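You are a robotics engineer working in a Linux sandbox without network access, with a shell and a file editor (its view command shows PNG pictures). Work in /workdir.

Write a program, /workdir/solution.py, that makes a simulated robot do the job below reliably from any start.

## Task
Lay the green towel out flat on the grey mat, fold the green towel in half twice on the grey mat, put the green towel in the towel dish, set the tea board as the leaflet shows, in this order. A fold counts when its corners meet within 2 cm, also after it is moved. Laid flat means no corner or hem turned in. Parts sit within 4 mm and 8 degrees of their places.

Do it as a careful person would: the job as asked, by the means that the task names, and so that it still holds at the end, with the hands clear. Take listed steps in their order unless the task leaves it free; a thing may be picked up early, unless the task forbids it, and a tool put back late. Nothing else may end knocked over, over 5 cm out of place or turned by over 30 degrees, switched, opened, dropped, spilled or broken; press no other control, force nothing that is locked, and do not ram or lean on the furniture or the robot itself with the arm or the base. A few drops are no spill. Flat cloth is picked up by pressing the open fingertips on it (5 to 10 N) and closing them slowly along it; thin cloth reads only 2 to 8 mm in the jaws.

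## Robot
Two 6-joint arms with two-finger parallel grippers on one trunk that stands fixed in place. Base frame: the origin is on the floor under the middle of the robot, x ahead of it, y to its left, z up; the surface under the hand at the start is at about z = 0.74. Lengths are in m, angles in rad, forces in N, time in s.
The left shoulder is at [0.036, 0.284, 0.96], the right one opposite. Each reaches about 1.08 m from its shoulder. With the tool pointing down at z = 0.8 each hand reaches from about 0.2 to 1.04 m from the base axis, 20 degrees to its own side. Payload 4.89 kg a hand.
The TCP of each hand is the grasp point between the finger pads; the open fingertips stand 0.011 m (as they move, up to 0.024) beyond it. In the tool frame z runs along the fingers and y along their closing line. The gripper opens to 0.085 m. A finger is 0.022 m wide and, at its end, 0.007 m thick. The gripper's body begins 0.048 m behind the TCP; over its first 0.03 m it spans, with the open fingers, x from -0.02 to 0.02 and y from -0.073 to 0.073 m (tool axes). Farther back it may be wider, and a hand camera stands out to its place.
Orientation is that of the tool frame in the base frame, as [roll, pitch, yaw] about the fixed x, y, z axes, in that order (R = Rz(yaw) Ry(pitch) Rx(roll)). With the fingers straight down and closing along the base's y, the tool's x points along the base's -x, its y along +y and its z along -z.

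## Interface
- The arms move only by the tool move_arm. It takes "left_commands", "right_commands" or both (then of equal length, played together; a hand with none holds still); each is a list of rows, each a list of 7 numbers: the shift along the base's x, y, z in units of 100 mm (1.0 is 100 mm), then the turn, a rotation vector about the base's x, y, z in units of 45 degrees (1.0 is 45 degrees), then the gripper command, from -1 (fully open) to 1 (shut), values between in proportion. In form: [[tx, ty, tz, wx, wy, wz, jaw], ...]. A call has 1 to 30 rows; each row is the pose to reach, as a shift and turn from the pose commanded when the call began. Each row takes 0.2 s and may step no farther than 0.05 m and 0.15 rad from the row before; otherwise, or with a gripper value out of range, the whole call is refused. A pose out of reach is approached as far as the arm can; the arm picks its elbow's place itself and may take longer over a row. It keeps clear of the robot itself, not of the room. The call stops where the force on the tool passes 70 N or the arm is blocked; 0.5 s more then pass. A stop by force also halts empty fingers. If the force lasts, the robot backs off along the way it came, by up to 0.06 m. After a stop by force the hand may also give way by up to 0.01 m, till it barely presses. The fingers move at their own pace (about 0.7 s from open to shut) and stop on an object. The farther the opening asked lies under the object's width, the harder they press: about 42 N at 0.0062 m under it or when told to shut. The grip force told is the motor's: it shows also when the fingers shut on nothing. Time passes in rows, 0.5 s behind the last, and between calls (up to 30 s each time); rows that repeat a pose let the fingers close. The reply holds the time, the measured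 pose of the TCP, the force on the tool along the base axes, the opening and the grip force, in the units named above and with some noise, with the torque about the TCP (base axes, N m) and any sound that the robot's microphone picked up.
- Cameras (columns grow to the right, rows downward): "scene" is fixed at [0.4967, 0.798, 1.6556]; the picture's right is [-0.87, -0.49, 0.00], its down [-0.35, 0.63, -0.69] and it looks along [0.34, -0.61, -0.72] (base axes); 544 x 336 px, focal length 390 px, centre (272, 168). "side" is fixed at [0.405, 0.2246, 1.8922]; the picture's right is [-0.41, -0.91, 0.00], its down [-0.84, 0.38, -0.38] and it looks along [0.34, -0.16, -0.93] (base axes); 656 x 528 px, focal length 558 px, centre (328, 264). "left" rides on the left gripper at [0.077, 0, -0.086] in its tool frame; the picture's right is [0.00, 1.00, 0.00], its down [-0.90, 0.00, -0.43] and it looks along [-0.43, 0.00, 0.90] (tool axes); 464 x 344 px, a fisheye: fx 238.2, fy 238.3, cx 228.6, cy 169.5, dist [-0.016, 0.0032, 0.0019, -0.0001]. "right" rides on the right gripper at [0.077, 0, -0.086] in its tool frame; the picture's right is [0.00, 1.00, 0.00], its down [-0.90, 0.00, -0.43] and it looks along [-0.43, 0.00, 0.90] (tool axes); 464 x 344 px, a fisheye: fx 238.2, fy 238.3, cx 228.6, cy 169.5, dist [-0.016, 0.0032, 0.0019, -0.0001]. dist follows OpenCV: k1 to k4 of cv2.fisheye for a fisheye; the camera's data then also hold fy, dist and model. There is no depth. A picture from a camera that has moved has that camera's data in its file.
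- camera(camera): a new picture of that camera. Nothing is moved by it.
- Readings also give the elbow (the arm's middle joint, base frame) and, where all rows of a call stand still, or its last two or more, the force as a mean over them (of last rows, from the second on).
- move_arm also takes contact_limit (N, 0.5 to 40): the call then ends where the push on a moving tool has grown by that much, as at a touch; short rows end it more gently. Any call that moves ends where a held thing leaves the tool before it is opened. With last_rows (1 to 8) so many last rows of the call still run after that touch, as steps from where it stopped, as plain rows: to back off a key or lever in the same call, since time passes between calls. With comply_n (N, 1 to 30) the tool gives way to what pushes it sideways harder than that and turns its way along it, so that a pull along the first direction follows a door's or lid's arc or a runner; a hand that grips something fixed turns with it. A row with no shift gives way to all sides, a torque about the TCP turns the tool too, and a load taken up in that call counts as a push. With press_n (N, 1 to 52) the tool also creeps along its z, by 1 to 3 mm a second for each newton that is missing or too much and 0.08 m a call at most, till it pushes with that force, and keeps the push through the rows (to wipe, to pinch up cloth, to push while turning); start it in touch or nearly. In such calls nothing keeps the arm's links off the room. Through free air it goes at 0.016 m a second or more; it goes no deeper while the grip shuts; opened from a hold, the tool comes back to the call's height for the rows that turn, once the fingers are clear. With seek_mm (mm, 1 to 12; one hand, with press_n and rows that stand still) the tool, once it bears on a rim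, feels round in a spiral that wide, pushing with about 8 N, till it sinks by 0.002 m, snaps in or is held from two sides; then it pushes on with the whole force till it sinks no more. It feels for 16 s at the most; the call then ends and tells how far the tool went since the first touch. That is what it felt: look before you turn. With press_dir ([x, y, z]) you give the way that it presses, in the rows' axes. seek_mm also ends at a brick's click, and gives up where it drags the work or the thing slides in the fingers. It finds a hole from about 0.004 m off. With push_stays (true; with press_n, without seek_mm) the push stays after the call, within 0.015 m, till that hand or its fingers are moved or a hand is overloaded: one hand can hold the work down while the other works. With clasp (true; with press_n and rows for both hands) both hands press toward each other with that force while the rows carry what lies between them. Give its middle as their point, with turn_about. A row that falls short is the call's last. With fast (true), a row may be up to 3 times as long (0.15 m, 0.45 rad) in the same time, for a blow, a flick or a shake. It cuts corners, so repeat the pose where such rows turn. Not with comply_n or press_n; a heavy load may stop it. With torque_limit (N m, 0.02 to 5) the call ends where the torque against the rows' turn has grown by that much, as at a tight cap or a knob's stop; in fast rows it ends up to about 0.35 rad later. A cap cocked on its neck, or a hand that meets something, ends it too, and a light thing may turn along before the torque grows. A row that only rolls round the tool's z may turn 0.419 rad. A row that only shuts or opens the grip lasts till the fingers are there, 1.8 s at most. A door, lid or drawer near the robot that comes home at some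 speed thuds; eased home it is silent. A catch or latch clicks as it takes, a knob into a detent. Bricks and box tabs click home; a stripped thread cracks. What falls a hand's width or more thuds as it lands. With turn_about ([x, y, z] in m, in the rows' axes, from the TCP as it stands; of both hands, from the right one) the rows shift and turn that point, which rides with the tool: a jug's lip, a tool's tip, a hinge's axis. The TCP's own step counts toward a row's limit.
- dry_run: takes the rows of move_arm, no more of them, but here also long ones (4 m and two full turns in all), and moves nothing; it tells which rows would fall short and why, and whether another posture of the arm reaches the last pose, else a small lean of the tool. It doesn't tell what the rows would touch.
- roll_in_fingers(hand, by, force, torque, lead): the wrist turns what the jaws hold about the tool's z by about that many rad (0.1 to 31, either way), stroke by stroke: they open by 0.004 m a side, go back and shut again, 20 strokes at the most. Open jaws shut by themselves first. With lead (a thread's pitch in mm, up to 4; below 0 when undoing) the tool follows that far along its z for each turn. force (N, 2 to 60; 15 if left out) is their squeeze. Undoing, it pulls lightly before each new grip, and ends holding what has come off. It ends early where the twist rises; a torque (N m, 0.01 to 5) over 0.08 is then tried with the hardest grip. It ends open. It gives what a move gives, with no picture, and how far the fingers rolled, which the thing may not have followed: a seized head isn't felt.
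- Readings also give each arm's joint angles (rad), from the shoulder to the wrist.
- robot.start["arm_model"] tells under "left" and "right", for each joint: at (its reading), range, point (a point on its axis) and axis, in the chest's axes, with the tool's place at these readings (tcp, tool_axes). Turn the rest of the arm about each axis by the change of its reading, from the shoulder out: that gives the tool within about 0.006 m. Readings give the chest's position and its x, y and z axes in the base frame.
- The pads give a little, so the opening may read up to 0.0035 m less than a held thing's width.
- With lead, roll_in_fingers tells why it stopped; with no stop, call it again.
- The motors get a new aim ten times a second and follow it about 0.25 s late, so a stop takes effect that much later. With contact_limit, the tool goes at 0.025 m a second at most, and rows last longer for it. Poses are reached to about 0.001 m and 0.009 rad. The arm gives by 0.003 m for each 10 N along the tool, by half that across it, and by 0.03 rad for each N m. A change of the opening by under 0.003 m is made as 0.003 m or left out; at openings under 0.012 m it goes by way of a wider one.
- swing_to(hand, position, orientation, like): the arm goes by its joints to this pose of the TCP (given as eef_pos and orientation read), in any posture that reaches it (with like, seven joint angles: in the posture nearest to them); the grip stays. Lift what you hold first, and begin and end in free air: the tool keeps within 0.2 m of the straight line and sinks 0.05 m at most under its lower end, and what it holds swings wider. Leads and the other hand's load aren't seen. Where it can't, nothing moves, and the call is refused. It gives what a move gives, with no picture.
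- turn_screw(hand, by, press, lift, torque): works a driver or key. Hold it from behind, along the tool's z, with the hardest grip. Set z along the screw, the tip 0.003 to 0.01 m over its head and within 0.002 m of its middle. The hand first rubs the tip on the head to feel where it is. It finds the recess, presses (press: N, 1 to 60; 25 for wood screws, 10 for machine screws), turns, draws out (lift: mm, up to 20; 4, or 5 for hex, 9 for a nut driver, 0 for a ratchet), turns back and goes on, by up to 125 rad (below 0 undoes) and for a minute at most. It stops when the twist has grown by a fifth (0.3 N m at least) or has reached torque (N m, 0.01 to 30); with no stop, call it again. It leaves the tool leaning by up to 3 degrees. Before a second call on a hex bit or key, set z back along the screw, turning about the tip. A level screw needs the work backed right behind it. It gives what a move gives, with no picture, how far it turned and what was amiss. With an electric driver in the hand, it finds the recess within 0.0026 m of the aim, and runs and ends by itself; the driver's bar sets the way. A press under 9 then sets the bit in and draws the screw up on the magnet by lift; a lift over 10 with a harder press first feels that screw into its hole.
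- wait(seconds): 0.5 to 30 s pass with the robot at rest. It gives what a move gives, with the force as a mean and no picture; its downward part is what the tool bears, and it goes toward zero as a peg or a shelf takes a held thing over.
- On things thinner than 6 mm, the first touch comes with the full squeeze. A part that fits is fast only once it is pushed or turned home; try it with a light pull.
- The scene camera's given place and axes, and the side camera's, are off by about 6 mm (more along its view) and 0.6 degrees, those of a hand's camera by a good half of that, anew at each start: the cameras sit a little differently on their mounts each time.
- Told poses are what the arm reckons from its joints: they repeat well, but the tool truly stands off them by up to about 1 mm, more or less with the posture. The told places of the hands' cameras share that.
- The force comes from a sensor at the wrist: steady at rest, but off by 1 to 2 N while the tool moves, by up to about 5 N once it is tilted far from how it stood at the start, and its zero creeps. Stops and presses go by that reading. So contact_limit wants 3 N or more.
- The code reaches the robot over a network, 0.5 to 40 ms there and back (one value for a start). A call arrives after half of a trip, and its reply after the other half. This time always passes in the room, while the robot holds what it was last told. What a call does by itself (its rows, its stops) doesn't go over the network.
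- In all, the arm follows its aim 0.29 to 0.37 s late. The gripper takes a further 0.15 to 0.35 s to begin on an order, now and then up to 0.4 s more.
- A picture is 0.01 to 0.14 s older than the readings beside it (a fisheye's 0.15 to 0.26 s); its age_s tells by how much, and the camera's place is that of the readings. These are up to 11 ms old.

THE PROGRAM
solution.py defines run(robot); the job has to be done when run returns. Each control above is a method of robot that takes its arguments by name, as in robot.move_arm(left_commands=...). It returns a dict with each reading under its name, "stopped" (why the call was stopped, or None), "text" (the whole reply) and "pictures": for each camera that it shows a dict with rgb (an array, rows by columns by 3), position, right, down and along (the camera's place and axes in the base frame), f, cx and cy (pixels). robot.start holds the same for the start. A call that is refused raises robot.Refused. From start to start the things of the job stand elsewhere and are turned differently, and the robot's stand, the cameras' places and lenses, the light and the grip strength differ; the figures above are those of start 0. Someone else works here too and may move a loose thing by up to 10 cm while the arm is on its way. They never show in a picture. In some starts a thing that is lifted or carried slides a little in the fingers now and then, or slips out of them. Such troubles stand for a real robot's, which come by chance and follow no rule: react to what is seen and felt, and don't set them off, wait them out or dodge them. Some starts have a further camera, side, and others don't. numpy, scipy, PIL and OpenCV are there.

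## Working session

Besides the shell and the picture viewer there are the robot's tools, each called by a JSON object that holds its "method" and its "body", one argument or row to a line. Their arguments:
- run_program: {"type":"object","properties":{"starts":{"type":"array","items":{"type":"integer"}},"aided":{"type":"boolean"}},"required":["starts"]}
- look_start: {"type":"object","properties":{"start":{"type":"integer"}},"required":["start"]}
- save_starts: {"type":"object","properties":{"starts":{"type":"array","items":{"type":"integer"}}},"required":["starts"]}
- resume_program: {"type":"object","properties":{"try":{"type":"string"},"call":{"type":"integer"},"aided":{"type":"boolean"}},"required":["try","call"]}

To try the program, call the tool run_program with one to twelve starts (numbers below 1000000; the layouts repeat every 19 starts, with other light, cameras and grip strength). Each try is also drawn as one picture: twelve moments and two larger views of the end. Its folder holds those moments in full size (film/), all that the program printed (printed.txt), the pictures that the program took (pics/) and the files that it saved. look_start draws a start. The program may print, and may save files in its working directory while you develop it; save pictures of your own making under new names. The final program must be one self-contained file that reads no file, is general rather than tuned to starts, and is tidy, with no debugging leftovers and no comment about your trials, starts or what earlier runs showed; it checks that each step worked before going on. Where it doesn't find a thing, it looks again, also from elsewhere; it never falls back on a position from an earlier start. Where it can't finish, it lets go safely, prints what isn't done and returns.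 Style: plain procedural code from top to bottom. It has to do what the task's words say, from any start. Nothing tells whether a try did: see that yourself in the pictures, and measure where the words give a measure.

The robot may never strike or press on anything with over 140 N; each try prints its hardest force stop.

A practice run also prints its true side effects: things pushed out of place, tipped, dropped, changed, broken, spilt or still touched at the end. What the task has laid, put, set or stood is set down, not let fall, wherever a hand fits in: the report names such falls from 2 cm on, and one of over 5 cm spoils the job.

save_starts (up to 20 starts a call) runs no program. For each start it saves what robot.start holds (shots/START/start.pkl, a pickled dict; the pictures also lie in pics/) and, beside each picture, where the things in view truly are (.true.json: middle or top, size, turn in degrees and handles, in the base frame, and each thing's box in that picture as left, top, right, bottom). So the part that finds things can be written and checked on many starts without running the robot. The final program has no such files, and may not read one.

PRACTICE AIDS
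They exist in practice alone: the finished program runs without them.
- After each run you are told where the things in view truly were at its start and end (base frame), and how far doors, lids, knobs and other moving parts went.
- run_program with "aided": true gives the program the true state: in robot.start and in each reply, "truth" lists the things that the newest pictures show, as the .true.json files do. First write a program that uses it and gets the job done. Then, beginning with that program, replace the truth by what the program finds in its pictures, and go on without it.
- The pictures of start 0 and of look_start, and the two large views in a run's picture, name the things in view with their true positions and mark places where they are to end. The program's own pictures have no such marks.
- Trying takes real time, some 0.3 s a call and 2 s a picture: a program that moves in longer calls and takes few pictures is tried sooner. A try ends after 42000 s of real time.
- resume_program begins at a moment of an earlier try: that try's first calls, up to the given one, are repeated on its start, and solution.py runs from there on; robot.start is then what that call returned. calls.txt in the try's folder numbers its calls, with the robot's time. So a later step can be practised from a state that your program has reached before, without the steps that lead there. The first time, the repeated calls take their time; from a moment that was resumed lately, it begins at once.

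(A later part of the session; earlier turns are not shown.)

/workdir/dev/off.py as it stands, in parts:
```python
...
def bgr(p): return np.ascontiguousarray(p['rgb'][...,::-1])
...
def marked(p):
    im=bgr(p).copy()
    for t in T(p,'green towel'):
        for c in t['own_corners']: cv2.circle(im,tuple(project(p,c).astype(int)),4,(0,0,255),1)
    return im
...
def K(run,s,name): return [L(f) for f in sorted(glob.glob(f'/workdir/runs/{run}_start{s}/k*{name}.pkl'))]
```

View /workdir/v/a.png

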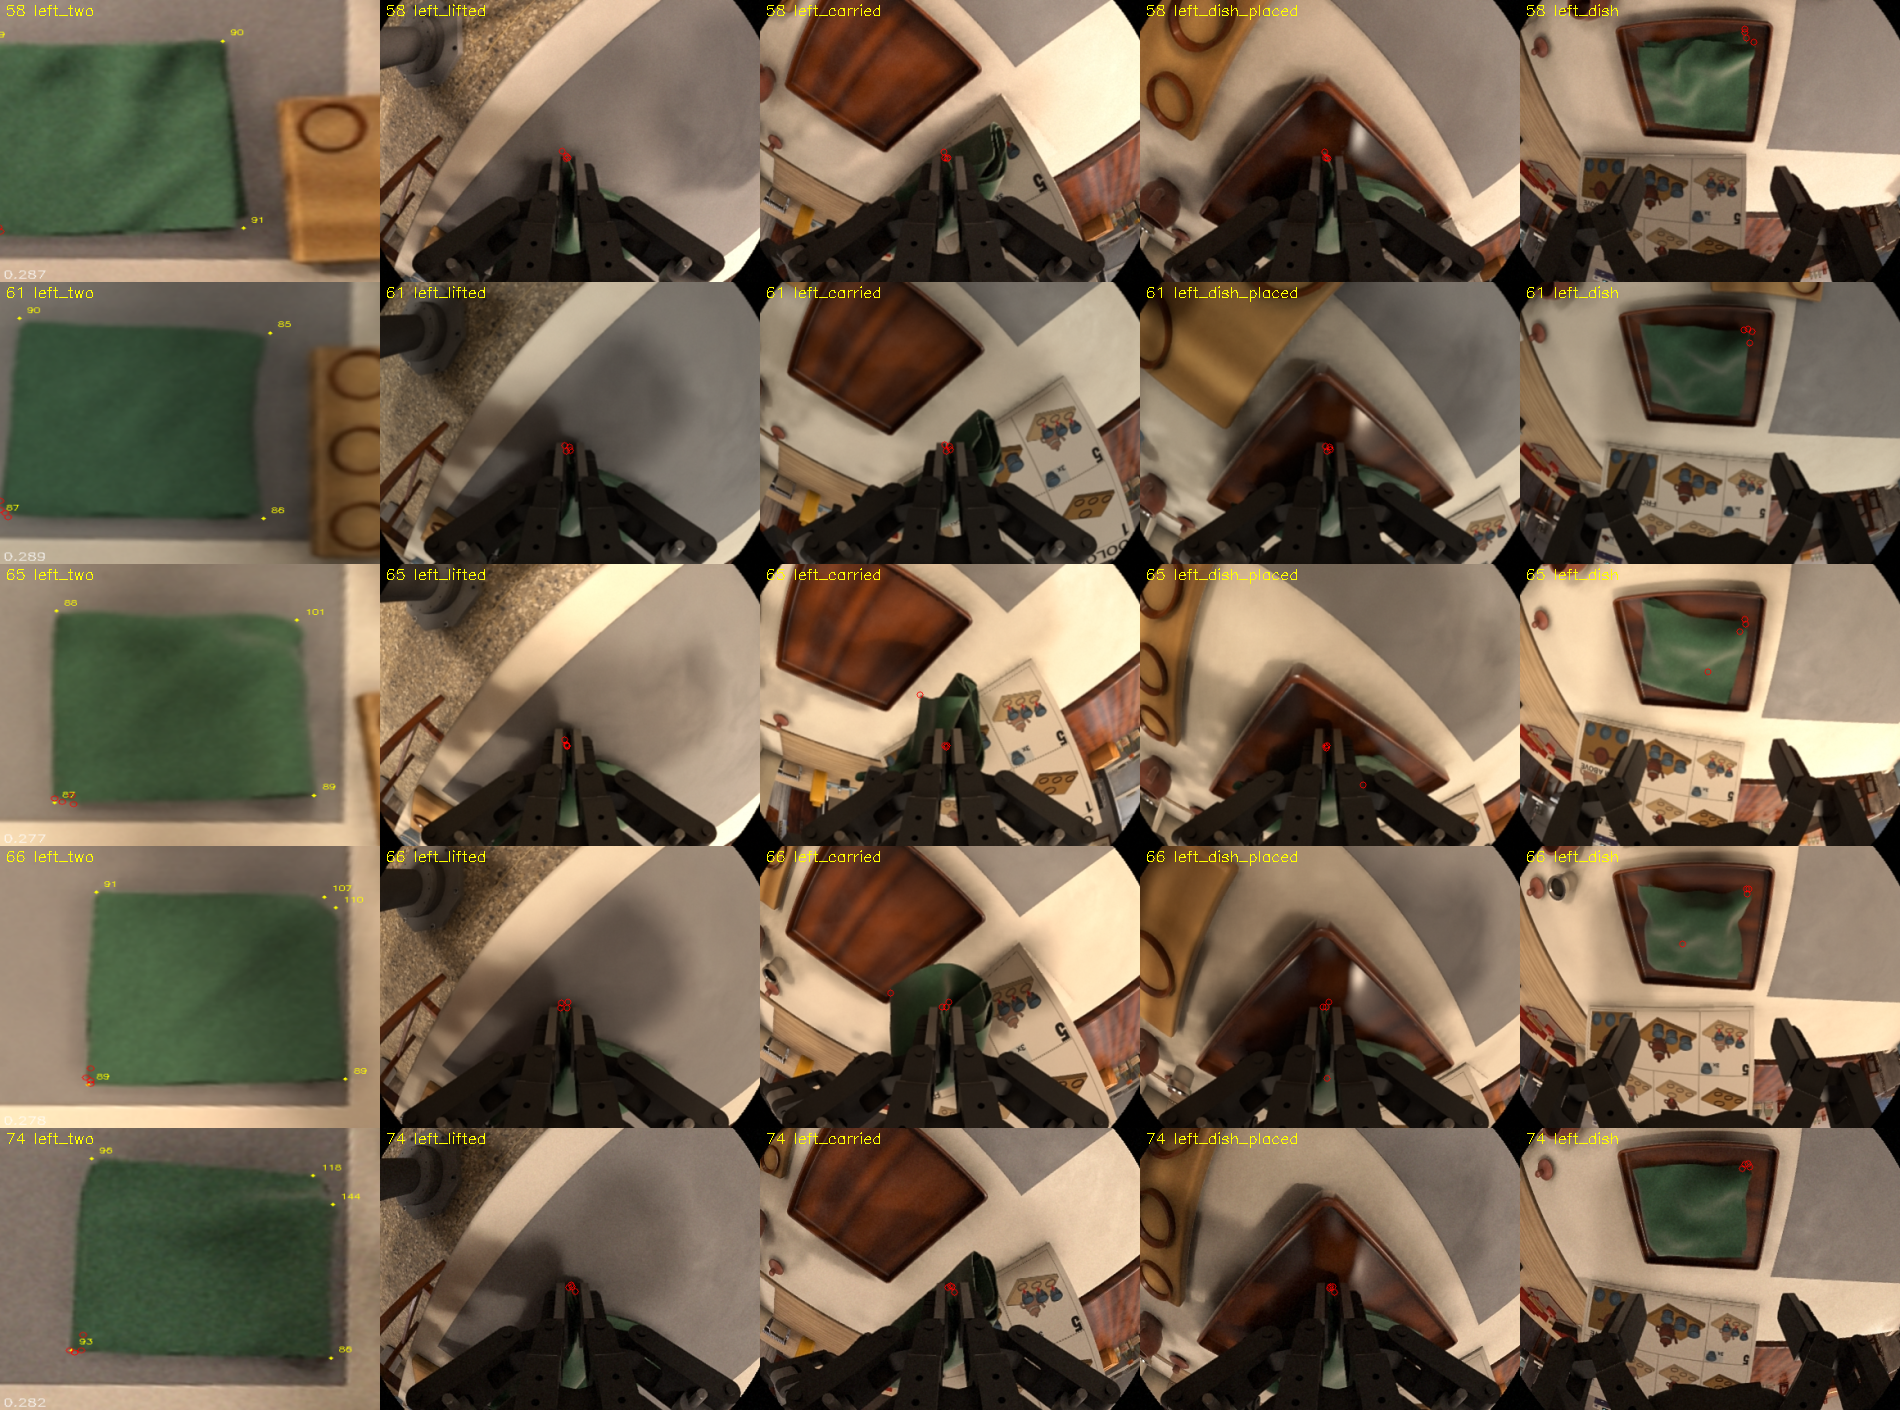

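```bash
cd /workdir && cat dev/state.py dev/st.py dev/e14.py; grep -n camera runs/068_start65/calls.txt | sed -n 28,50p | cut -c1-80; ls runs/068_start65 | grep -E "^k0(2[89]|3|4)" | tr '\n' ' '; echo; sed -n '/TROUBLE the corners/,$p' runs/068_start66/log.txt | cut -c1-200 | grep -v share; rm -f v/a.png; python3 - <<'E'
exec(open('/workdir/dev/off.py').read())
ims=[bgr(p) for p in K('068',70,'cal')]+[bgr(p) for p in K('068',66,'heap')[-2:]]+[marked(p) for p in K('068',66,'hang')[-3:]]
cv2.imwrite('v/a.png',np.vstack([np.hstack(ims[:4]),np.hstack(ims[4:8])]))
E
```

```text
"""state.py RUN STARTS... : prints code that restores the calibration of these tries"""
import sys, pickle, glob, re, numpy as np
run=sys.argv[1]; out={}
for s in sys.argv[2:]:
    d=f'/workdir/runs/{run}_start{s}'; st={}
    for h in ('left','right'):
        p=pickle.load(open(sorted(glob.glob(d+f'/k*_{h}_*.pkl'))[-1],'rb')); st[h]=p['fix'].round(5).tolist(); st['mat']=p['mat'].round(4).tolist()
    m=re.search(r'^board \[\s*(\S+)\s+(\S+).*\] (\S+) (\S+)',open(d+'/log.txt').read(),re.M)
    y,a=float(m[2]),float(m[3]); st['edge']=round(float(max(st['mat'][1]-.195,y+abs(np.sin(a))*.088+abs(np.cos(a))*.069+.03)),3)
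    st['sig']=[t for f in sorted(glob.glob(d+'/k*.pkl')) for t in (pickle.load(open(f,'rb'))['truth'] or []) if t['name']=='tea board'][0]; st['sig']=st['sig'].get('centre') or st['sig'].get('middle')
    out[int(s)]=st
print('_STATE =',out)
print('''def restore():
    t = truth("tea board", S["robot"].camera(camera="scene"))[0]; n = min(_STATE, key=lambda k: np.linalg.norm(V(*_STATE[k]["sig"]) - (t.get("centre") or t.get("middle")))); log("start", n); S["n"] = n
    st = _STATE[n]; S["front"] = st["mat"][0] - 0.243; S["lane"] = max(st["mat"][1] - 0.03, st["edge"] + TOWEL / 2); S["mat"] = V(*st["mat"]); S["edge"] = st["edge"]; S["fix"] = {h: V(*st[h]) for h in HANDS}
''')
_STATE = {0: {'left': [-0.00179, 0.00059, 0.00528, -0.0118, -7e-05, -0.00136], 'mat': [0.8088, 0.3688, 0.0], 'right': [0.00317, 0.00114, -0.0005, 0.00174, -0.00277, -0.00423], 'edge': 0.174, 'sig': [0.643, 0.024, 0.75]}, 2: {'left': [0.00067, -0.0024, 0.00028, -0.00156, 0.00571, 0.00024], 'mat': [0.8097, 0.3695, 0.0], 'right': [-0.00197, 0.00246, -0.00077, 0.00289, -0.00042, 0.00497], 'edge': 0.174, 'sig': [0.671, 0.03, 0.75]}, 16: {'left': [-0.00159, 0.00273, -0.00094, -0.00044, 0.00574, 0.00307], 'mat': [0.8104, 0.3202, 0.0], 'right': [-0.0006, 0.00257, 0.00247, 0.00154, -0.00177, -0.00568], 'edge': 0.128, 'sig': [0.688, 0.002, 0.75]}}
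def restore():
    t = truth("tea board", S["robot"].camera(camera="scene"))[0]; n = min(_STATE, key=lambda k: np.linalg.norm(V(*_STATE[k]["sig"]) - (t.get("centre") or t.get("middle")))); log("start", n); S["n"] = n
    st = _STATE[n]; S["front"] = st["mat"][0] - 0.243; S["lane"] = max(st["mat"][1] - 0.03, st["edge"] + TOWEL / 2); S["mat"] = V(*st["mat"]); S["edge"] = st["edge"]; S["fix"] = {h: V(*st[h]) for h in HANDS}


def run(robot):
    begin(robot)
    restore(0)
    cam = "side" if "side" in robot.start["pictures"] else "scene"
    try:
        snap("left", "a")
        for force, step, tilt, w in ((9, .01, -0.5, 0), (9, .01, -0.5, 0.04), (12, .01, 0, 0.04), (9, .01, -0.25, 0), (14, .02, -0.5, 0)):
            res = []
            for k, side in ((0, -1), (1, 1)):
                o = S["own"].copy()
                start = lifted(o[k] - [0.045, side * (0.025 + w / 2), 0], TOP)
                R = turn([0, 1, 0], tilt) @ tool(-np.pi / 2 if w == 0 else 0)
                down = dict(press_n=force, press_dir=[0, 0, -1])
                go("left", *[resting(start + z * UP, R, w) for z in (0.05, 0.012)])
                go("left", resting(start + 0.004 * UP, R, w), step=0.008)
                go("left", (None,), hold=3, **down)
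                F0 = wrench("left")[0].round(1)
                go("left", (pose("left")[0] + [0.025, 0, 0],), step=step, hold=2, **down)
                F = wrench("left")[0].round(1)
                z = fingertips("left")[2]
                go("left", above("left", 0.9))
                snap("left", "a")
                res.append("%d (F0 %.1f F %.1f,%.1f z%.4f)" % ((S["own"] - o)[k, 0] * 1000, F0[2], F[0], F[2], z))
            log("TEST", force, step, tilt, w, *res, S["own"][:2, 0])
    except Trouble as e:
        log("TROUBLE", e); print("trouble", e)
127:127 249.4 s camera
129:129 254.7 s camera
136:136 270.0 s camera
138:138 275.5 s camera
140:140 278.2 s camera
150:150 295.2 s camera
154:154 314.2 s camera
157:157 321.3 s camera
159:159 324.8 s camera
165:165 335.7 s camera
167:167 338.8 s camera
181:181 375.6 s camera
183:183 381.4 s camera
185:185 384.9 s camera
191:191 394.1 s camera
198:198 404.5 s camera
200:200 407.2 s camera
211:211 437.2 s camera
213:213 439.0 s camera
215:215 440.8 s camera
219:219 446.3 s camera
222:222 453.5 s camera
224:224 455.3 s camera
k028_left_one.pkl k029_left_margin.pkl k030_left_margin.pkl k031_left_staggered.pkl k032_left_hem.pkl k033_left_stood.pkl k034_left_lifted.pkl k035_left_hung.pkl k036_left_placed.pkl k037_left_dishlook.pkl k038_left_two.pkl k039_left_lifted.pkl k040_left_carried.pkl k041_left_dish_placed.pkl k042_left_dish.pkl k043_left_heap.pkl k044_left_heap.pkl k045_right_hang.pkl k046_right_hang.pkl k047_right_hang.pkl k048_right_missed.pkl k049_right_hang.pkl 
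TROUBLE the corners of the folded towel do not meet
   towel heap open 0.22 own [[0.816, 0.151, 0.748], [0.818, 0.149, 0.745], [0.824, 0.15, 0.745], [0.908, 0.058, 0.745]] top 0.784 spread 0.131 k47
heap left [0.89418657 0.11428789 0.741     ] 0.24016869071550523
   towel heap open 0.22 own [[0.816, 0.151, 0.748], [0.818, 0.149, 0.745], [0.824, 0.15, 0.745], [0.908, 0.058, 0.745]] top 0.784 spread 0.131 k48
heap left [0.89218657 0.11128789 0.741     ] 0.0036055512754639926
RESULT {'l': 0.0051}
   towel hang open 0.09 own [[0.74, 0.33, 1.517], [0.741, 0.332, 1.503], [0.741, 0.331, 1.495], [0.7, 0.252, 1.3]] top 1.529 spread 0.234 k49
   towel hang open 0.09 own [[0.74, 0.33, 1.517], [0.741, 0.331, 1.503], [0.741, 0.331, 1.495], [0.7, 0.252, 1.3]] top 1.529 spread 0.234 k50
   towel hang open 0.09 own [[0.74, 0.33, 1.517], [0.741, 0.332, 1.503], [0.741, 0.331, 1.495], [0.7, 0.251, 1.3]] top 1.529 spread 0.234 k51
TROUBLE the towel fell
```

View /workdir/v/a.png

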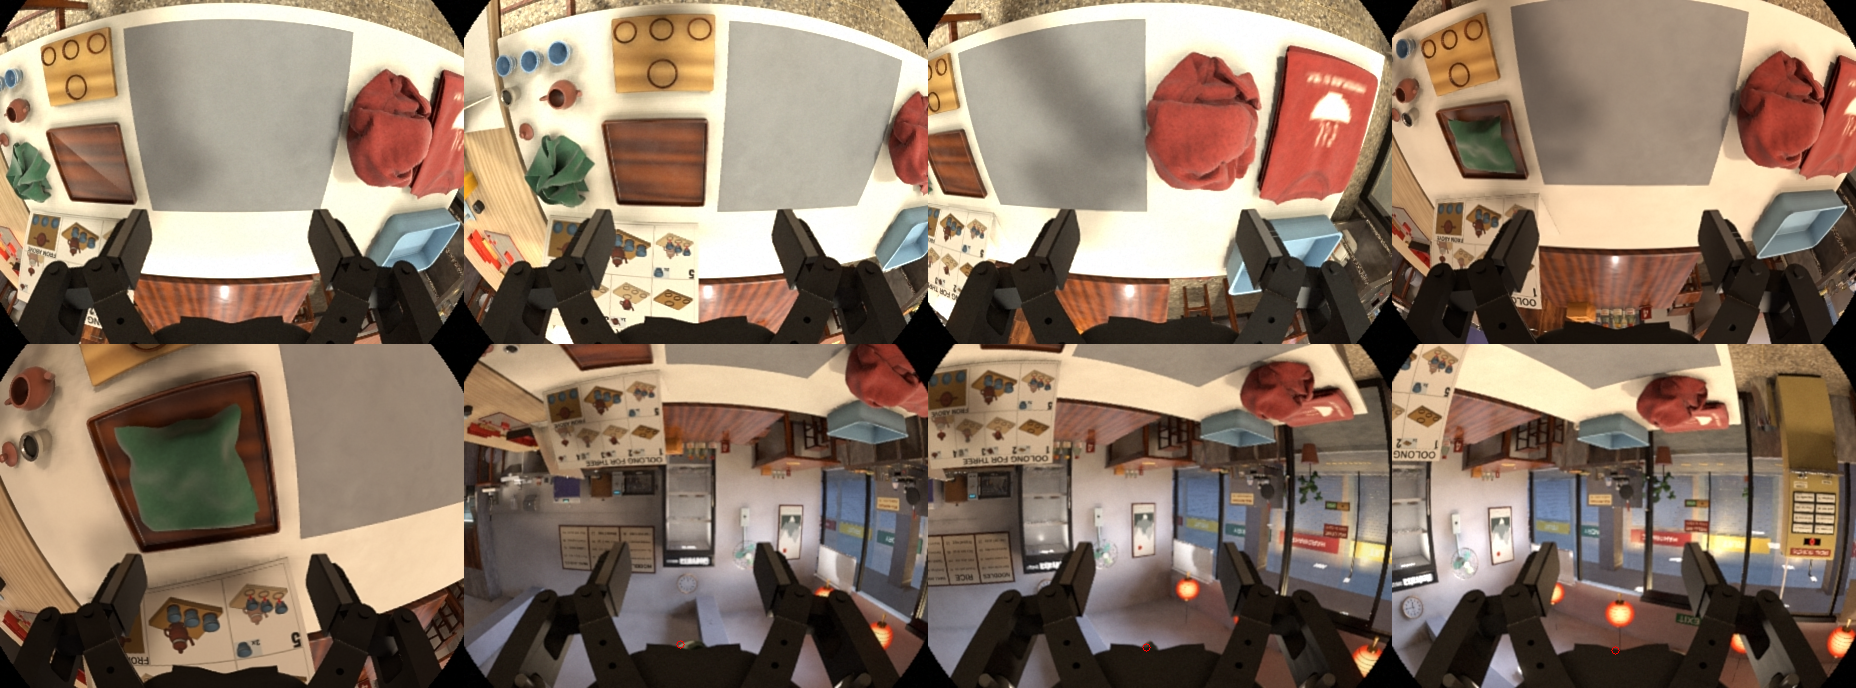

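```bash
cd /workdir; ls; wc -l dev/*.py; cat mk.sh; cat dev/lib.py
```

```text
__pycache__
dev
lg.sh
mk.sh
montage.py
pics
runs
shots
solution.py
start0
tl.sh
v
   44 dev/dbg.py
   14 dev/e11.py
   10 dev/e12.py
   25 dev/e13.py
   27 dev/e14.py
   12 dev/e19.py
   24 dev/e20.py
   14 dev/e21.py
   21 dev/evtip.py
  160 dev/f5.py
   54 dev/fake.py
  362 dev/fl.py
   26 dev/inject.py
  283 dev/lib.py
   14 dev/mv.py
   50 dev/off.py
    6 dev/pv.py
  223 dev/see.py
   16 dev/sm.py
    5 dev/st.py
   16 dev/state.py
   38 dev/stub.py
   12 dev/sv.py
  244 dev/tea.py
   85 dev/tsee.py
   11 dev/zoom.py
 1796 total
#!/bin/bash
cd /workdir; cat dev/lib.py dev/see.py dev/dbg.py "$@" > solution.py; python3 -m py_compile solution.py
import re

import numpy as np
import cv2
from scipy import ndimage, optimize
from scipy.spatial.transform import Rotation as Rot

HANDS = ("left", "right")
DOWN = np.diag([-1.0, 1.0, -1.0])
UP = np.array([0.0, 0.0, 1.0])
TOP = 0.741
MAT = 0.42
DISH = 0.205
TOWEL = 0.317
BOARD = (0.176, 0.138)
TABLE = 0.74
BOARD_TOP = 0.756
S = {}


class Trouble(Exception):
    """A step did not go as it should."""


def V(*a):
    return np.array(a, float)


def flat(a):
    return V(np.cos(a), np.sin(a), 0)


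def lifted(p, z=0.0):
    return V(p[0], p[1], z)


def angle(v):
    return np.arctan2(v[1], v[0])


def wrap(a):
    return (a + np.pi) % (2 * np.pi) - np.pi


def unit(v):
    v = np.asarray(v, float)
    return v / (np.linalg.norm(v) + 1e-12)


def turn(axis, angle):
    return Rot.from_rotvec(unit(axis) * angle).as_matrix()


def tool(yaw=0.0, lean=0.0, toward=0.0):
    """Fingers down, turned by yaw, then leaned so that they point toward that heading."""
    return turn([np.sin(toward), -np.cos(toward), 0], lean) @ turn([0, 0, 1], yaw) @ DOWN


def begin(robot):
    S.update(robot=robot, now=robot.start, jaw={}, fix={h: np.zeros(6) for h in HANDS})
    for h in HANDS:
        w = robot.start[h + "_gripper_width"]
        S["jaw"][h] = 0.0 if w < 0.015 else w


def pose(h):
    r = S["now"]
    return np.array(r[h + "_eef_pos"]), Rot.from_euler("xyz", r[h + "_orientation"]).as_matrix()


def note(r):
    S["now"] = r
    return r


def rows_for(h, path):
    p0, R0 = pose(h)
    return [[*((p - p0) / 0.1), *(Rot.from_matrix(R @ R0.T).as_rotvec() / (np.pi / 4)),
             float(np.clip(1 - 2 * w / 0.085, -1, 1))] for p, R, w in path]


def between(h, a, b, t, twist=0.0):
    rv = Rot.from_matrix(b[1] @ a[1].T).as_rotvec()
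    return (a[0] + (b[0] - a[0]) * t, Rot.from_rotvec(rv * t).as_matrix() @ a[1] @ turn([0, 0, 1], twist * t),
            a[2] + (b[2] - a[2]) * t)


def unwinding(h, a, b):
    """The whole turn about the tool's z, if any, that keeps the last joint off its stop between two poses."""
    rolls = [links(h, *between(h, a, b, t)[:2])["roll"] for t in np.linspace(0, 1, 9)]
    return np.unwrap(rolls)[-1] - rolls[-1]


def move(left=None, right=None, step=0.045, spin=0.14, hold=0, **opts):
    """Each hand gets a list of waypoints (p, R, opening); None entries keep the last."""
    goals = {h: g for h, g in (("left", left), ("right", right)) if g is not None}
    goals = {h: (g if isinstance(g, list) else [g]) for h, g in goals.items()}
    last = {h: (*pose(h), S["jaw"][h]) for h in goals}
    paths = {h: [] for h in goals}
    for k in range(max(map(len, goals.values()))):
        nxt, twist, n = {}, {}, 1
        for h, g in goals.items():
            w = tuple(g[min(k, len(g) - 1)]) + (None,) * 3
            nxt[h] = tuple(last[h][i] if w[i] is None else w[i] for i in range(3))
            twist[h] = unwinding(h, last[h], nxt[h])
            turned = between(h, last[h], nxt[h], 0.01, twist[h])[1] @ last[h][1].T
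            n = max(n, np.linalg.norm(nxt[h][0] - last[h][0]) / step, 100 * Rot.from_matrix(turned).magnitude() / spin)
        n = int(np.ceil(n))
        for h in goals:
            paths[h] += [between(h, last[h], nxt[h], t, twist[h]) for t in np.arange(1, n + 1) / n]
        last = nxt
    for h in goals:
        paths[h] += [paths[h][-1]] * hold
    for h in goals:
        for p, R, _ in paths[h]:
            if not feasible(h, p, R, -0.003):
                log("INFEASIBLE", h, p.round(3), {k: np.round(v, 3).tolist() for k, v in links(h, p, R).items() if k not in ("elbow", "across")})
                raise Trouble("a place is out of the " + h + " arm's reach")
    for first in range(0, len(paths[h]), 30):
        rows = {h: paths[h][first:first + 30] for h in goals}
        gripped = [h for h in goals if squeezes(h) and 0 < S["jaw"][h] == rows[h][-1][2]]
        try:
            r = note(S["robot"].move_arm(**{h + "_commands": rows_for(h, rows[h]) for h in goals}, **opts))
        except S["robot"].Refused as refusal:
            raise Trouble(str(refusal))
        why = r["stopped"] or ""
        row = re.search(r"row (\d+)", why)
        last = (int(row[1]) if row else len(rows[h])) - 1
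        S["jaw"].update({h: rows[h][last][2] for h in goals})
        if not all(map(squeezes, gripped)):
            say("LOST")
            raise Trouble("a thing slipped out of the fingers")
        if "left the tool" in why:
            say("flicker")
            return move(**{h: paths[h][first + last:] for h in goals}, step=step, spin=spin, **opts)
        if why and "contact_limit" in opts:
            break
        if why or "out of reach" in r["text"]:
            say("STOPPED")
            raise Trouble(why or "an arm fell short")
    return r


def go(h, *way, **opts):
    return move(**{h: list(way)}, **opts)


def shot(h, name=""):
    return corrected(S["robot"].camera(camera=h)["pictures"][h], S["fix"][h])


def axes(pic):
    return np.array([pic["right"], pic["down"], pic["along"]], float)


def project(pic, P):
    q = (np.asarray(P, float) - pic["position"]) @ axes(pic).T
    if "dist" not in pic:
        return q[..., :2] / np.maximum(q[..., 2:], 1e-6) * pic["f"] + [pic["cx"], pic["cy"]]
    r = np.hypot(q[..., 0], q[..., 1]) + 1e-12
    t = np.arctan2(r, q[..., 2])
    d = t * (1 + sum(k * t ** (2 * i + 2) for i, k in enumerate(pic["dist"]))) / r
    return q[..., :2] * d[..., None] * [pic["f"], pic["fy"]] + [pic["cx"], pic["cy"]]


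def rays(pic, uv):
    m = (np.asarray(uv, float) - [pic["cx"], pic["cy"]]) / [pic["f"], pic.get("fy", pic["f"])]
    if "dist" not in pic:
        q = np.concatenate([m, np.ones_like(m[..., :1])], -1)
    else:
        d = np.linalg.norm(m, axis=-1, keepdims=True) + 1e-12
        t = d
        for _ in range(5):
            t = d / (1 + sum(k * t ** (2 * i + 2) for i, k in enumerate(pic["dist"])))
        q = np.concatenate([m / d * np.sin(t), np.cos(t)], -1)
    q = q @ axes(pic)
    return q / np.linalg.norm(q, axis=-1, keepdims=True)


def on_plane(pic, uv, z):
    d = rays(pic, uv)
    return pic["position"] + d * ((z - pic["position"][2]) / d[..., 2:])


def links(h, p, R):
    """Elbow, forearm end and wrist centre for a tool pose, the reach to spare and the last joint's turn."""
    model = S["robot"].start["arm_model"][h]
    base = np.array(model["point"][0]) + S["robot"].start["chest position"]
    side = 1.0 if h == "right" else -1.0
    wrist = p - 0.242 * R[:, 2]
    d = wrist - base
    a = np.arctan2(d[1], d[0]) - side * np.arcsin(min(1.0, 0.134 / np.hypot(d[0], d[1])))
    out, across = np.array([np.cos(a), np.sin(a), 0]), np.array([-np.sin(a), np.cos(a), 0])
    u = unit(np.cross(R[:, 2], across))
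    end = wrist - 0.1 * u - side * 0.134 * across
    r, z = (end - base) @ out, (end - base)[2]
    far = np.hypot(r, z)
    rise = np.arctan2(z, r) + np.arccos(np.clip((far ** 2 + 0.425 ** 2 - 0.392 ** 2) / (0.85 * far), -1, 1))
    elbow = base + 0.425 * (np.cos(rise) * out + [0, 0, np.sin(rise)])
    bend = np.arctan2(u[2], u @ out) - np.arctan2((end - elbow)[2], (end - elbow) @ out)
    return dict(elbow=elbow, end=end, wrist=wrist, across=side * across, spare=0.817 - far, bend=bend,
                roll=np.arctan2(-R[:, 1] @ u, -R[:, 0] @ u), skew=abs(R[:, 2] @ across))


def feasible(h, p, R, spare=0.015):
    k = links(h, p, R)
    clear = all(k[j][2] > 0.872 - max(0, 0.565 - k[j][0]) for j in ("end", "wrist"))
    return clear and k["spare"] > spare and k["skew"] < 0.93 and abs(k["roll"]) < 3.03 and k["bend"] < 3.12 - 3 * spare


def width(h):
    return S["now"][h + "_gripper_width"]


def squeezes(h):
    return S["now"][h + "_finger_force"] > 4


def heading(h, p):
    """The direction in which the arm stretches to reach p."""
    base = np.array(S["robot"].start["arm_model"][h]["point"][0]) + S["robot"].start["chest position"]
    d = (p - base)[:2]
    return angle(d) + (1 if h == "left" else -1) * np.arcsin(0.134 / np.linalg.norm(d))


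def point(head, lean, roll=0.0):
    """Fingers leaned from straight down toward a heading, then rolled about their own line."""
    return tool(head, lean, head) @ turn(UP, roll)


def upright(h, p, yaw, level=0.62, spare=0.016, least=0.0):
    """Fingers down and turned by yaw; leaned only as far as the reach needs, up to level about their closing line."""
    out = flat(heading(h, p))
    side = flat(yaw) * (1 if flat(yaw) @ out > 0 else -1)
    for k in np.arange(least, 1.2, 0.02):
        R = turn(np.cross(out, UP), max(0, k - level)) @ tool(yaw, min(k, level), angle(side))
        if links(h, over(p, R, 0.0), R)["spare"] > spare:
            break
    return R


def tip_length(opening):
    """How far the fingertips stand beyond the TCP."""
    return 0.024 - 0.05715 * (1 - np.sqrt(1 - ((opening / 2 - 0.0054) / 0.05715) ** 2))


def fingertips(h):
    p, R = pose(h)
    return p + R[:, 2] * tip_length(min(width(h), 0.085))


def over(p, R, opening):
    """The TCP's place at which the lowest point between the fingertips is at p."""
    return p - R[:, 2] * tip_length(opening) - R[:, 0] * 0.011 * np.clip(-R[2, 0] * 10, -1, 1)


def resting(p, R, opening=0.0):
    """The waypoint that brings the lower fingertip to p's height."""
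    return over(p + UP * abs(R[2, 1]) * (opening / 2 + 0.007), R, opening), R, opening


def tips(h, p, yaw, opening=0.0, **leaning):
    """The waypoint that brings the fingertips to p, as upright as the reach allows."""
    return resting(p, upright(h, p, yaw, **leaning), opening)


def at_height(h, z):
    """The waypoint straight over or under the hand at that height, drawn in as far as the reach needs."""
    p, R = pose(h)
    p = lifted(p, z)
    while links(h, p, R)["spare"] < 0.005:
        p = p - 0.004 * flat(heading(h, p))
    return (p,)


def above(h, z):
    return at_height(h, max(pose(h)[0][2], z))


def wrench(h):
    """The force on the tool, and the torque about the middle between the fingertips."""
    force, torque = (V(*S["now"][h + key]) for key in ("_wrist_force", "_torque"))
    return force, torque - np.cross(fingertips(h) - pose(h)[0], force)
```

```bash
cd /workdir; cat dev/see.py
```

```text
def plan_view(pic, centre, half, z, res=0.001):
    """The picture laid onto the plane z: columns run along x and rows along y, from centre - half."""
    ticks = np.arange(-half, half, res)
    X, Y = np.meshgrid(centre[0] + ticks, centre[1] + ticks)
    uv = project(pic, np.stack([X, Y, np.full_like(X, z)], -1)).astype(np.float32)
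    return cv2.remap(pic["rgb"].astype(np.float32), uv[..., 0], uv[..., 1], cv2.INTER_LINEAR)


def sample(image, uv):
    """The image's values at these pixel places; zero outside it."""
    at = [uv[..., 1], uv[..., 0]]
    if image.ndim == 2:
        return ndimage.map_coordinates(image.astype(np.float32), at, order=1)
    return np.stack([sample(image[..., k], uv) for k in range(3)], -1)


def balanced(view):
    """Colours relative to the pale table top, which makes up the brightest part of a plan view."""
    light = view.sum(-1)
    low, high = np.percentile(light[light > 30], [85, 97])
    return view / np.median(view[(light >= low) & (light <= high)], 0)


def find_rectangle(mask, centre, half, res, size, yaws):
    """Middle, yaw and fit (up to 1) of the rectangle of that size that the mask fills best while it leaves its rim free."""
    reach = int((np.hypot(*size) / 2 + 0.02) / res)
    X, Y = np.meshgrid(*[np.arange(-reach, reach + 1) * res] * 2)
    best = (None, 0.0, -1.0)
    for yaw in yaws:
        out = np.maximum(abs(X * np.cos(yaw) + Y * np.sin(yaw)) - size[0] / 2, abs(Y * np.cos(yaw) - X * np.sin(yaw)) - size[1] / 2)
        parts = ((out < 0, 0.5), ((out < 0) & (out > -0.014), 0.5), ((out >= 0) & (out < 0.014), -0.7))
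        kernel = sum(part * weight / part.sum() for part, weight in parts)
        _, fit, _, at = cv2.minMaxLoc(cv2.filter2D(mask.astype(np.float32), -1, kernel, borderType=cv2.BORDER_CONSTANT))
        if fit > best[2]:
            best = (V(*(np.array(at) * res + centre[:2] - half), 0), yaw, fit)
    return best


def find_mat(pic, centre):
    r, g, b = np.moveaxis(balanced(plan_view(pic, centre, 0.55, TOP, 0.004)), -1, 0)
    grey = (g > 0.3) & (g < 0.8) & (b > 0.97 * r) & (b < 1.35 * r) & (abs(g - r) < 0.12 * g)
    middle, yaw, fit = find_rectangle(grey, centre, 0.55, 0.004, (MAT, MAT), np.arange(-0.2, 0.21, 0.04))
    log("mat", middle, yaw, fit)
    return (middle, yaw) if fit > 0.4 else None


def find_dish(pic, centre):
    r, g, b = np.moveaxis(balanced(plan_view(pic, centre, 0.3, TOP + 0.017, 0.002)), -1, 0)
    wood = (r > 1.1 * g) & ((g < 0.35) | (r * b > 1.05 * g * g))
    middle, yaw, fit = find_rectangle(wood, centre, 0.3, 0.002, (DISH, DISH), np.arange(-0.78, 0.78, 0.03))
    log("dish", middle, yaw, fit)
    return (middle, yaw) if fit > 0.45 else None


def find_board(pic, centre):
    r, g, b = np.moveaxis(balanced(plan_view(pic, centre, 0.3, TOP + 0.017, 0.002)), -1, 0)
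    wood = (r > 1.1 * g) & (b < 0.78 * g) & (g > 0.35)
    middle, yaw, fit = find_rectangle(wood, centre, 0.3, 0.002, BOARD, np.arange(0, np.pi, 0.04))
    log("board", middle, yaw, fit)
    return (middle, yaw) if fit > 0.4 else None


def mat_edges(pic, middle, yaw, search):
    """Pixels on the mat's four edges, with the number of the edge that each lies on."""
    found = []
    across = np.arange(-search, search, 0.0005)
    for k in range(4):
        out = flat(yaw + k * np.pi / 2)
        points = (lifted(middle, TOP) + np.linspace(-0.19, 0.19, 40)[:, None, None] * np.cross(UP, out)
                  + (MAT / 2 + across)[:, None] * out)
        pixels = project(pic, points)
        for uv, rgb in zip(pixels, sample(pic["rgb"], pixels)):
            light = rgb.mean(1)
            dark, pale = rgb[:8].mean(0) + 1, rgb[-8:].mean(0) + 1
            ratio = dark / pale
            if 0.45 < ratio.mean() < 0.8 and np.ptp(ratio) < 0.12 and light.min() > 0.85 * dark.mean() > 30:
                i = np.argmax(ndimage.gaussian_filter1d(light, 3, order=1))
                if 8 < i < len(across) - 9:
                    found.append((*uv[i], k))
    return np.array(found).reshape(-1, 3)


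def corrected(pic, fix):
    """The picture with its camera shifted and turned on its mount."""
    right, down, along = Rot.from_rotvec(fix[3:6]).as_matrix() @ axes(pic)
    return dict(pic, position=pic["position"] + fix[:3] @ axes(pic), right=right, down=down, along=along)


def calibrate(pics, middle, yaw):
    """How a hand's camera sits on its mount and where the mat lies, from views of the mat's edges."""
    x = np.r_[np.zeros(6), middle[:2], yaw, MAT / 2]
    for search in (0.022, 0.012):
        edges = [mat_edges(corrected(pic, x), x[6:8], x[8], search) for pic in pics]

        def errors(x):
            out = [x[:3] / 0.003, x[3:6] / 0.006, [(x[9] - MAT / 2) / 0.001]]
            for pic, e in zip(pics, edges):
                points = on_plane(corrected(pic, x), e[:, :2], TOP)
                normal = np.stack([np.cos(x[8] + e[:, 2] * np.pi / 2), np.sin(x[8] + e[:, 2] * np.pi / 2)], 1)
                far = np.linalg.norm(points - pic["position"], axis=1)
                out.append((((points[:, :2] - x[6:8]) * normal).sum(1) - x[9]) / (0.002 * far))
            return np.concatenate(out)

        x = optimize.least_squares(errors, x, loss="cauchy", x_scale=0.003).x
    log("calibrated", (x[:6] * 1000).round(1), x[6:].round(4), [len(e) for e in edges], np.median(abs(errors(x))).round(2))
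    return x[:6], V(x[6], x[7], 0), x[8]


def greenness(rgb):
    r, g, b = np.moveaxis(np.asarray(rgb, np.float32), -1, 0)
    return np.minimum(g - r, g - b) / (g + r + 8)


def towel_mask(pic, centre, half, z):
    """The largest green patch of a plan view."""
    mask = greenness(cv2.GaussianBlur(plan_view(pic, centre, half, z), (0, 0), 1.2)) > 0.015
    labels, count = ndimage.label(ndimage.binary_opening(mask, np.ones((3, 3))))
    sizes = np.bincount(labels.ravel())[1:]
    return ndimage.binary_fill_holes(labels == 1 + np.argmax(sizes)) if count and sizes.max() > 4000 else None


def outline(pic, centre, z=TOP + 0.002, half=0.36):
    """The towel's outline on the table as points 1 mm apart, anticlockwise."""
    mask = towel_mask(pic, centre, half, z)
    if mask is None:
        return None
    c = cv2.findContours(mask.astype(np.uint8), cv2.RETR_EXTERNAL, cv2.CHAIN_APPROX_NONE)[0][0][:, 0].astype(float)
    if cv2.contourArea(c.astype(np.float32), True) < 0:
        c = c[::-1]
    c = np.mean([np.roll(c, k, 0) for k in range(-2, 3)], 0)
    s = np.r_[0, np.cumsum(np.linalg.norm(np.roll(c, -1, 0) - c, axis=1))]
    c = np.stack([np.interp(np.arange(0, s[-1]), s[:-1], c[:, k], period=s[-1]) for k in (0, 1)], 1)
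    return c * 0.001 + np.asarray(centre)[:2] - half


def line(points):
    """Middle and direction (from the first to the last point) of a straight line through the points."""
    m = points.mean(0)
    d = np.linalg.svd(points - m, full_matrices=False)[2][0]
    return m, d * np.sign(d @ (points[-1] - points[0]))


def meet(a, b):
    t = np.linalg.solve(np.c_[a[1], -b[1]], b[0] - a[0])
    return a[0] + a[1] * t[0]


def vertices(rim, arm=45):
    """Outward corners of an outline: place, the directions of both sides away from it, and their angle."""
    a, b = rim - np.roll(rim, 14, 0), np.roll(rim, -14, 0) - rim
    bend = np.arctan2(a[:, 0] * b[:, 1] - a[:, 1] * b[:, 0], (a * b).sum(1))
    peak = np.max([np.roll(bend, k) for k in range(-14, 15)], 0)
    out = []
    for i in np.flatnonzero((bend == peak) & (bend > 0.5)):
        before, after = (line(rim[(i + k * np.arange(8, arm)) % len(rim)]) for k in (-1, 1))
        opening = np.arccos(np.clip(before[1] @ after[1], -1, 1))
        p = meet(before, after) if 0.3 < opening < 2.6 else rim[i]
        out.append(dict(p=lifted(p), before=lifted(before[1]), after=lifted(after[1]), angle=opening))
    return out


def box(rim):
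    """Corners of the rectangle that fits an outline: near right, far right, far left, near left."""
    yaw = np.radians((cv2.minAreaRect((rim * 1000).astype(np.float32))[2] + 45) % 90 - 45)
    sides = []
    for k in range(4):
        out = flat(yaw + (k - 1) * np.pi / 2)[:2]
        depth, along = rim @ out, rim @ [-out[1], out[0]]
        near = (depth > depth.max() - 0.03) & (along > along.min() + 0.025) & (along < along.max() - 0.025)
        sides.append((out * (np.median(depth[near]) if near.any() else depth.max()), V(-out[1], out[0])))
    return np.array([lifted(meet(sides[k - 1], sides[k])) for k in range(4)])


def extremes(rim):
    """The outline's own four corners, in the order of box."""
    corners = box(rim)
    ahead = angle(corners[1] - corners[0])
    return np.array([lifted(rim[np.argmax(rim @ flat(ahead + (k - 1.5) * np.pi / 2)[:2])]) for k in range(4)])


def hanging_tip(pics, top):
    """The lowest tip of the towel that hangs from top: the lowest part of the space that is green in all views."""
    ticks = np.arange(-0.15, 0.15, 0.004)
    grid = top + np.stack(np.meshgrid(ticks, ticks, -np.arange(0.04, 0.5, 0.004), indexing="ij"), -1)
    solid = np.ones(grid.shape[:3], bool)
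    core = solid.copy()
    for pic in pics:
        rgb = cv2.GaussianBlur(pic["rgb"].astype(np.float32), (0, 0), 0.8)
        r, g, b = np.moveaxis(rgb / np.median((rgb + 1) / (rgb[..., 1:2] + 1), (0, 1)), -1, 0)
        faint = np.minimum(2 * g - r - b, 2 * np.minimum(g - r, g - b) + 0.05 * g) > 0.05 * g + 0.25
        sure = ndimage.binary_opening(faint & (2 * g - r - b > 0.25 * g + 1), np.ones((3, 3)))
        faint = ndimage.binary_dilation(ndimage.binary_closing(faint, np.ones((5, 5))), iterations=2)
        core[core] = sample(sure, project(pic, grid[core])) > 0.5
        solid[solid] = sample(faint, project(pic, grid[solid])) > 0.4
    labels, count = ndimage.label(core, np.ones((3, 3, 3)))
    sizes = np.bincount(labels.ravel())[1:]
    if not count or sizes.max() < 100:
        return None
    core = np.isin(labels, 1 + np.flatnonzero(sizes > 0.1 * sizes.max()))
    points = grid[ndimage.binary_dilation(core, np.ones((3, 3, 3)), 12, solid)]
    low = points[np.argsort(points[:, 2])[:3]].mean(0)
    return lifted(points[(points[:, 2] < low[2] + 0.011) & (np.linalg.norm(points - low, axis=1) < 0.03)].mean(0), low[2])


def hem_lines(pic, place, ahead):
    """How far ahead of that place the towel ends, and how wide a strip of its lower layer is bare there."""
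    along, steps = np.linspace(-0.04, 0.04, 81), np.arange(-0.036, 0.014, 0.0002)

    def profile(offset, slope):
        points = lifted(place, TOP + 0.001) + along[:, None, None] * np.cross(UP, ahead) + (offset + steps + slope * along[:, None])[..., None] * ahead
        return sample(pic["rgb"], project(pic, points)) + 1

    def strongest(strength, offset):
        found = [(s.max(), steps[s.argmax()] + offset, slope) for slope in np.arange(-0.12, 0.125, 0.01) for s in [strength(profile(offset, slope))]]
        return max(found)

    _, end, slope = strongest(lambda rgb: -ndimage.gaussian_filter1d(greenness(rgb).mean(0), 5, order=1), 0.006)
    _, end, slope = strongest(lambda rgb: -ndimage.gaussian_filter1d(greenness(rgb).mean(0), 4, order=1), end)
    contrast, upper, slant = strongest(lambda rgb: ndimage.gaussian_filter1d(np.log(rgb.sum(-1)).mean(0), 3, order=2) * (steps < -0.003) * (steps > -0.028), end)
    log("   hem end %.4f slope %.2f bare %.4f slant %.2f contrast %.1f" % (end, slope, end - upper, slant - slope, contrast * 1e4))
    return end, (end - upper if contrast > 0.0018 else 0.0), slant - slope
```

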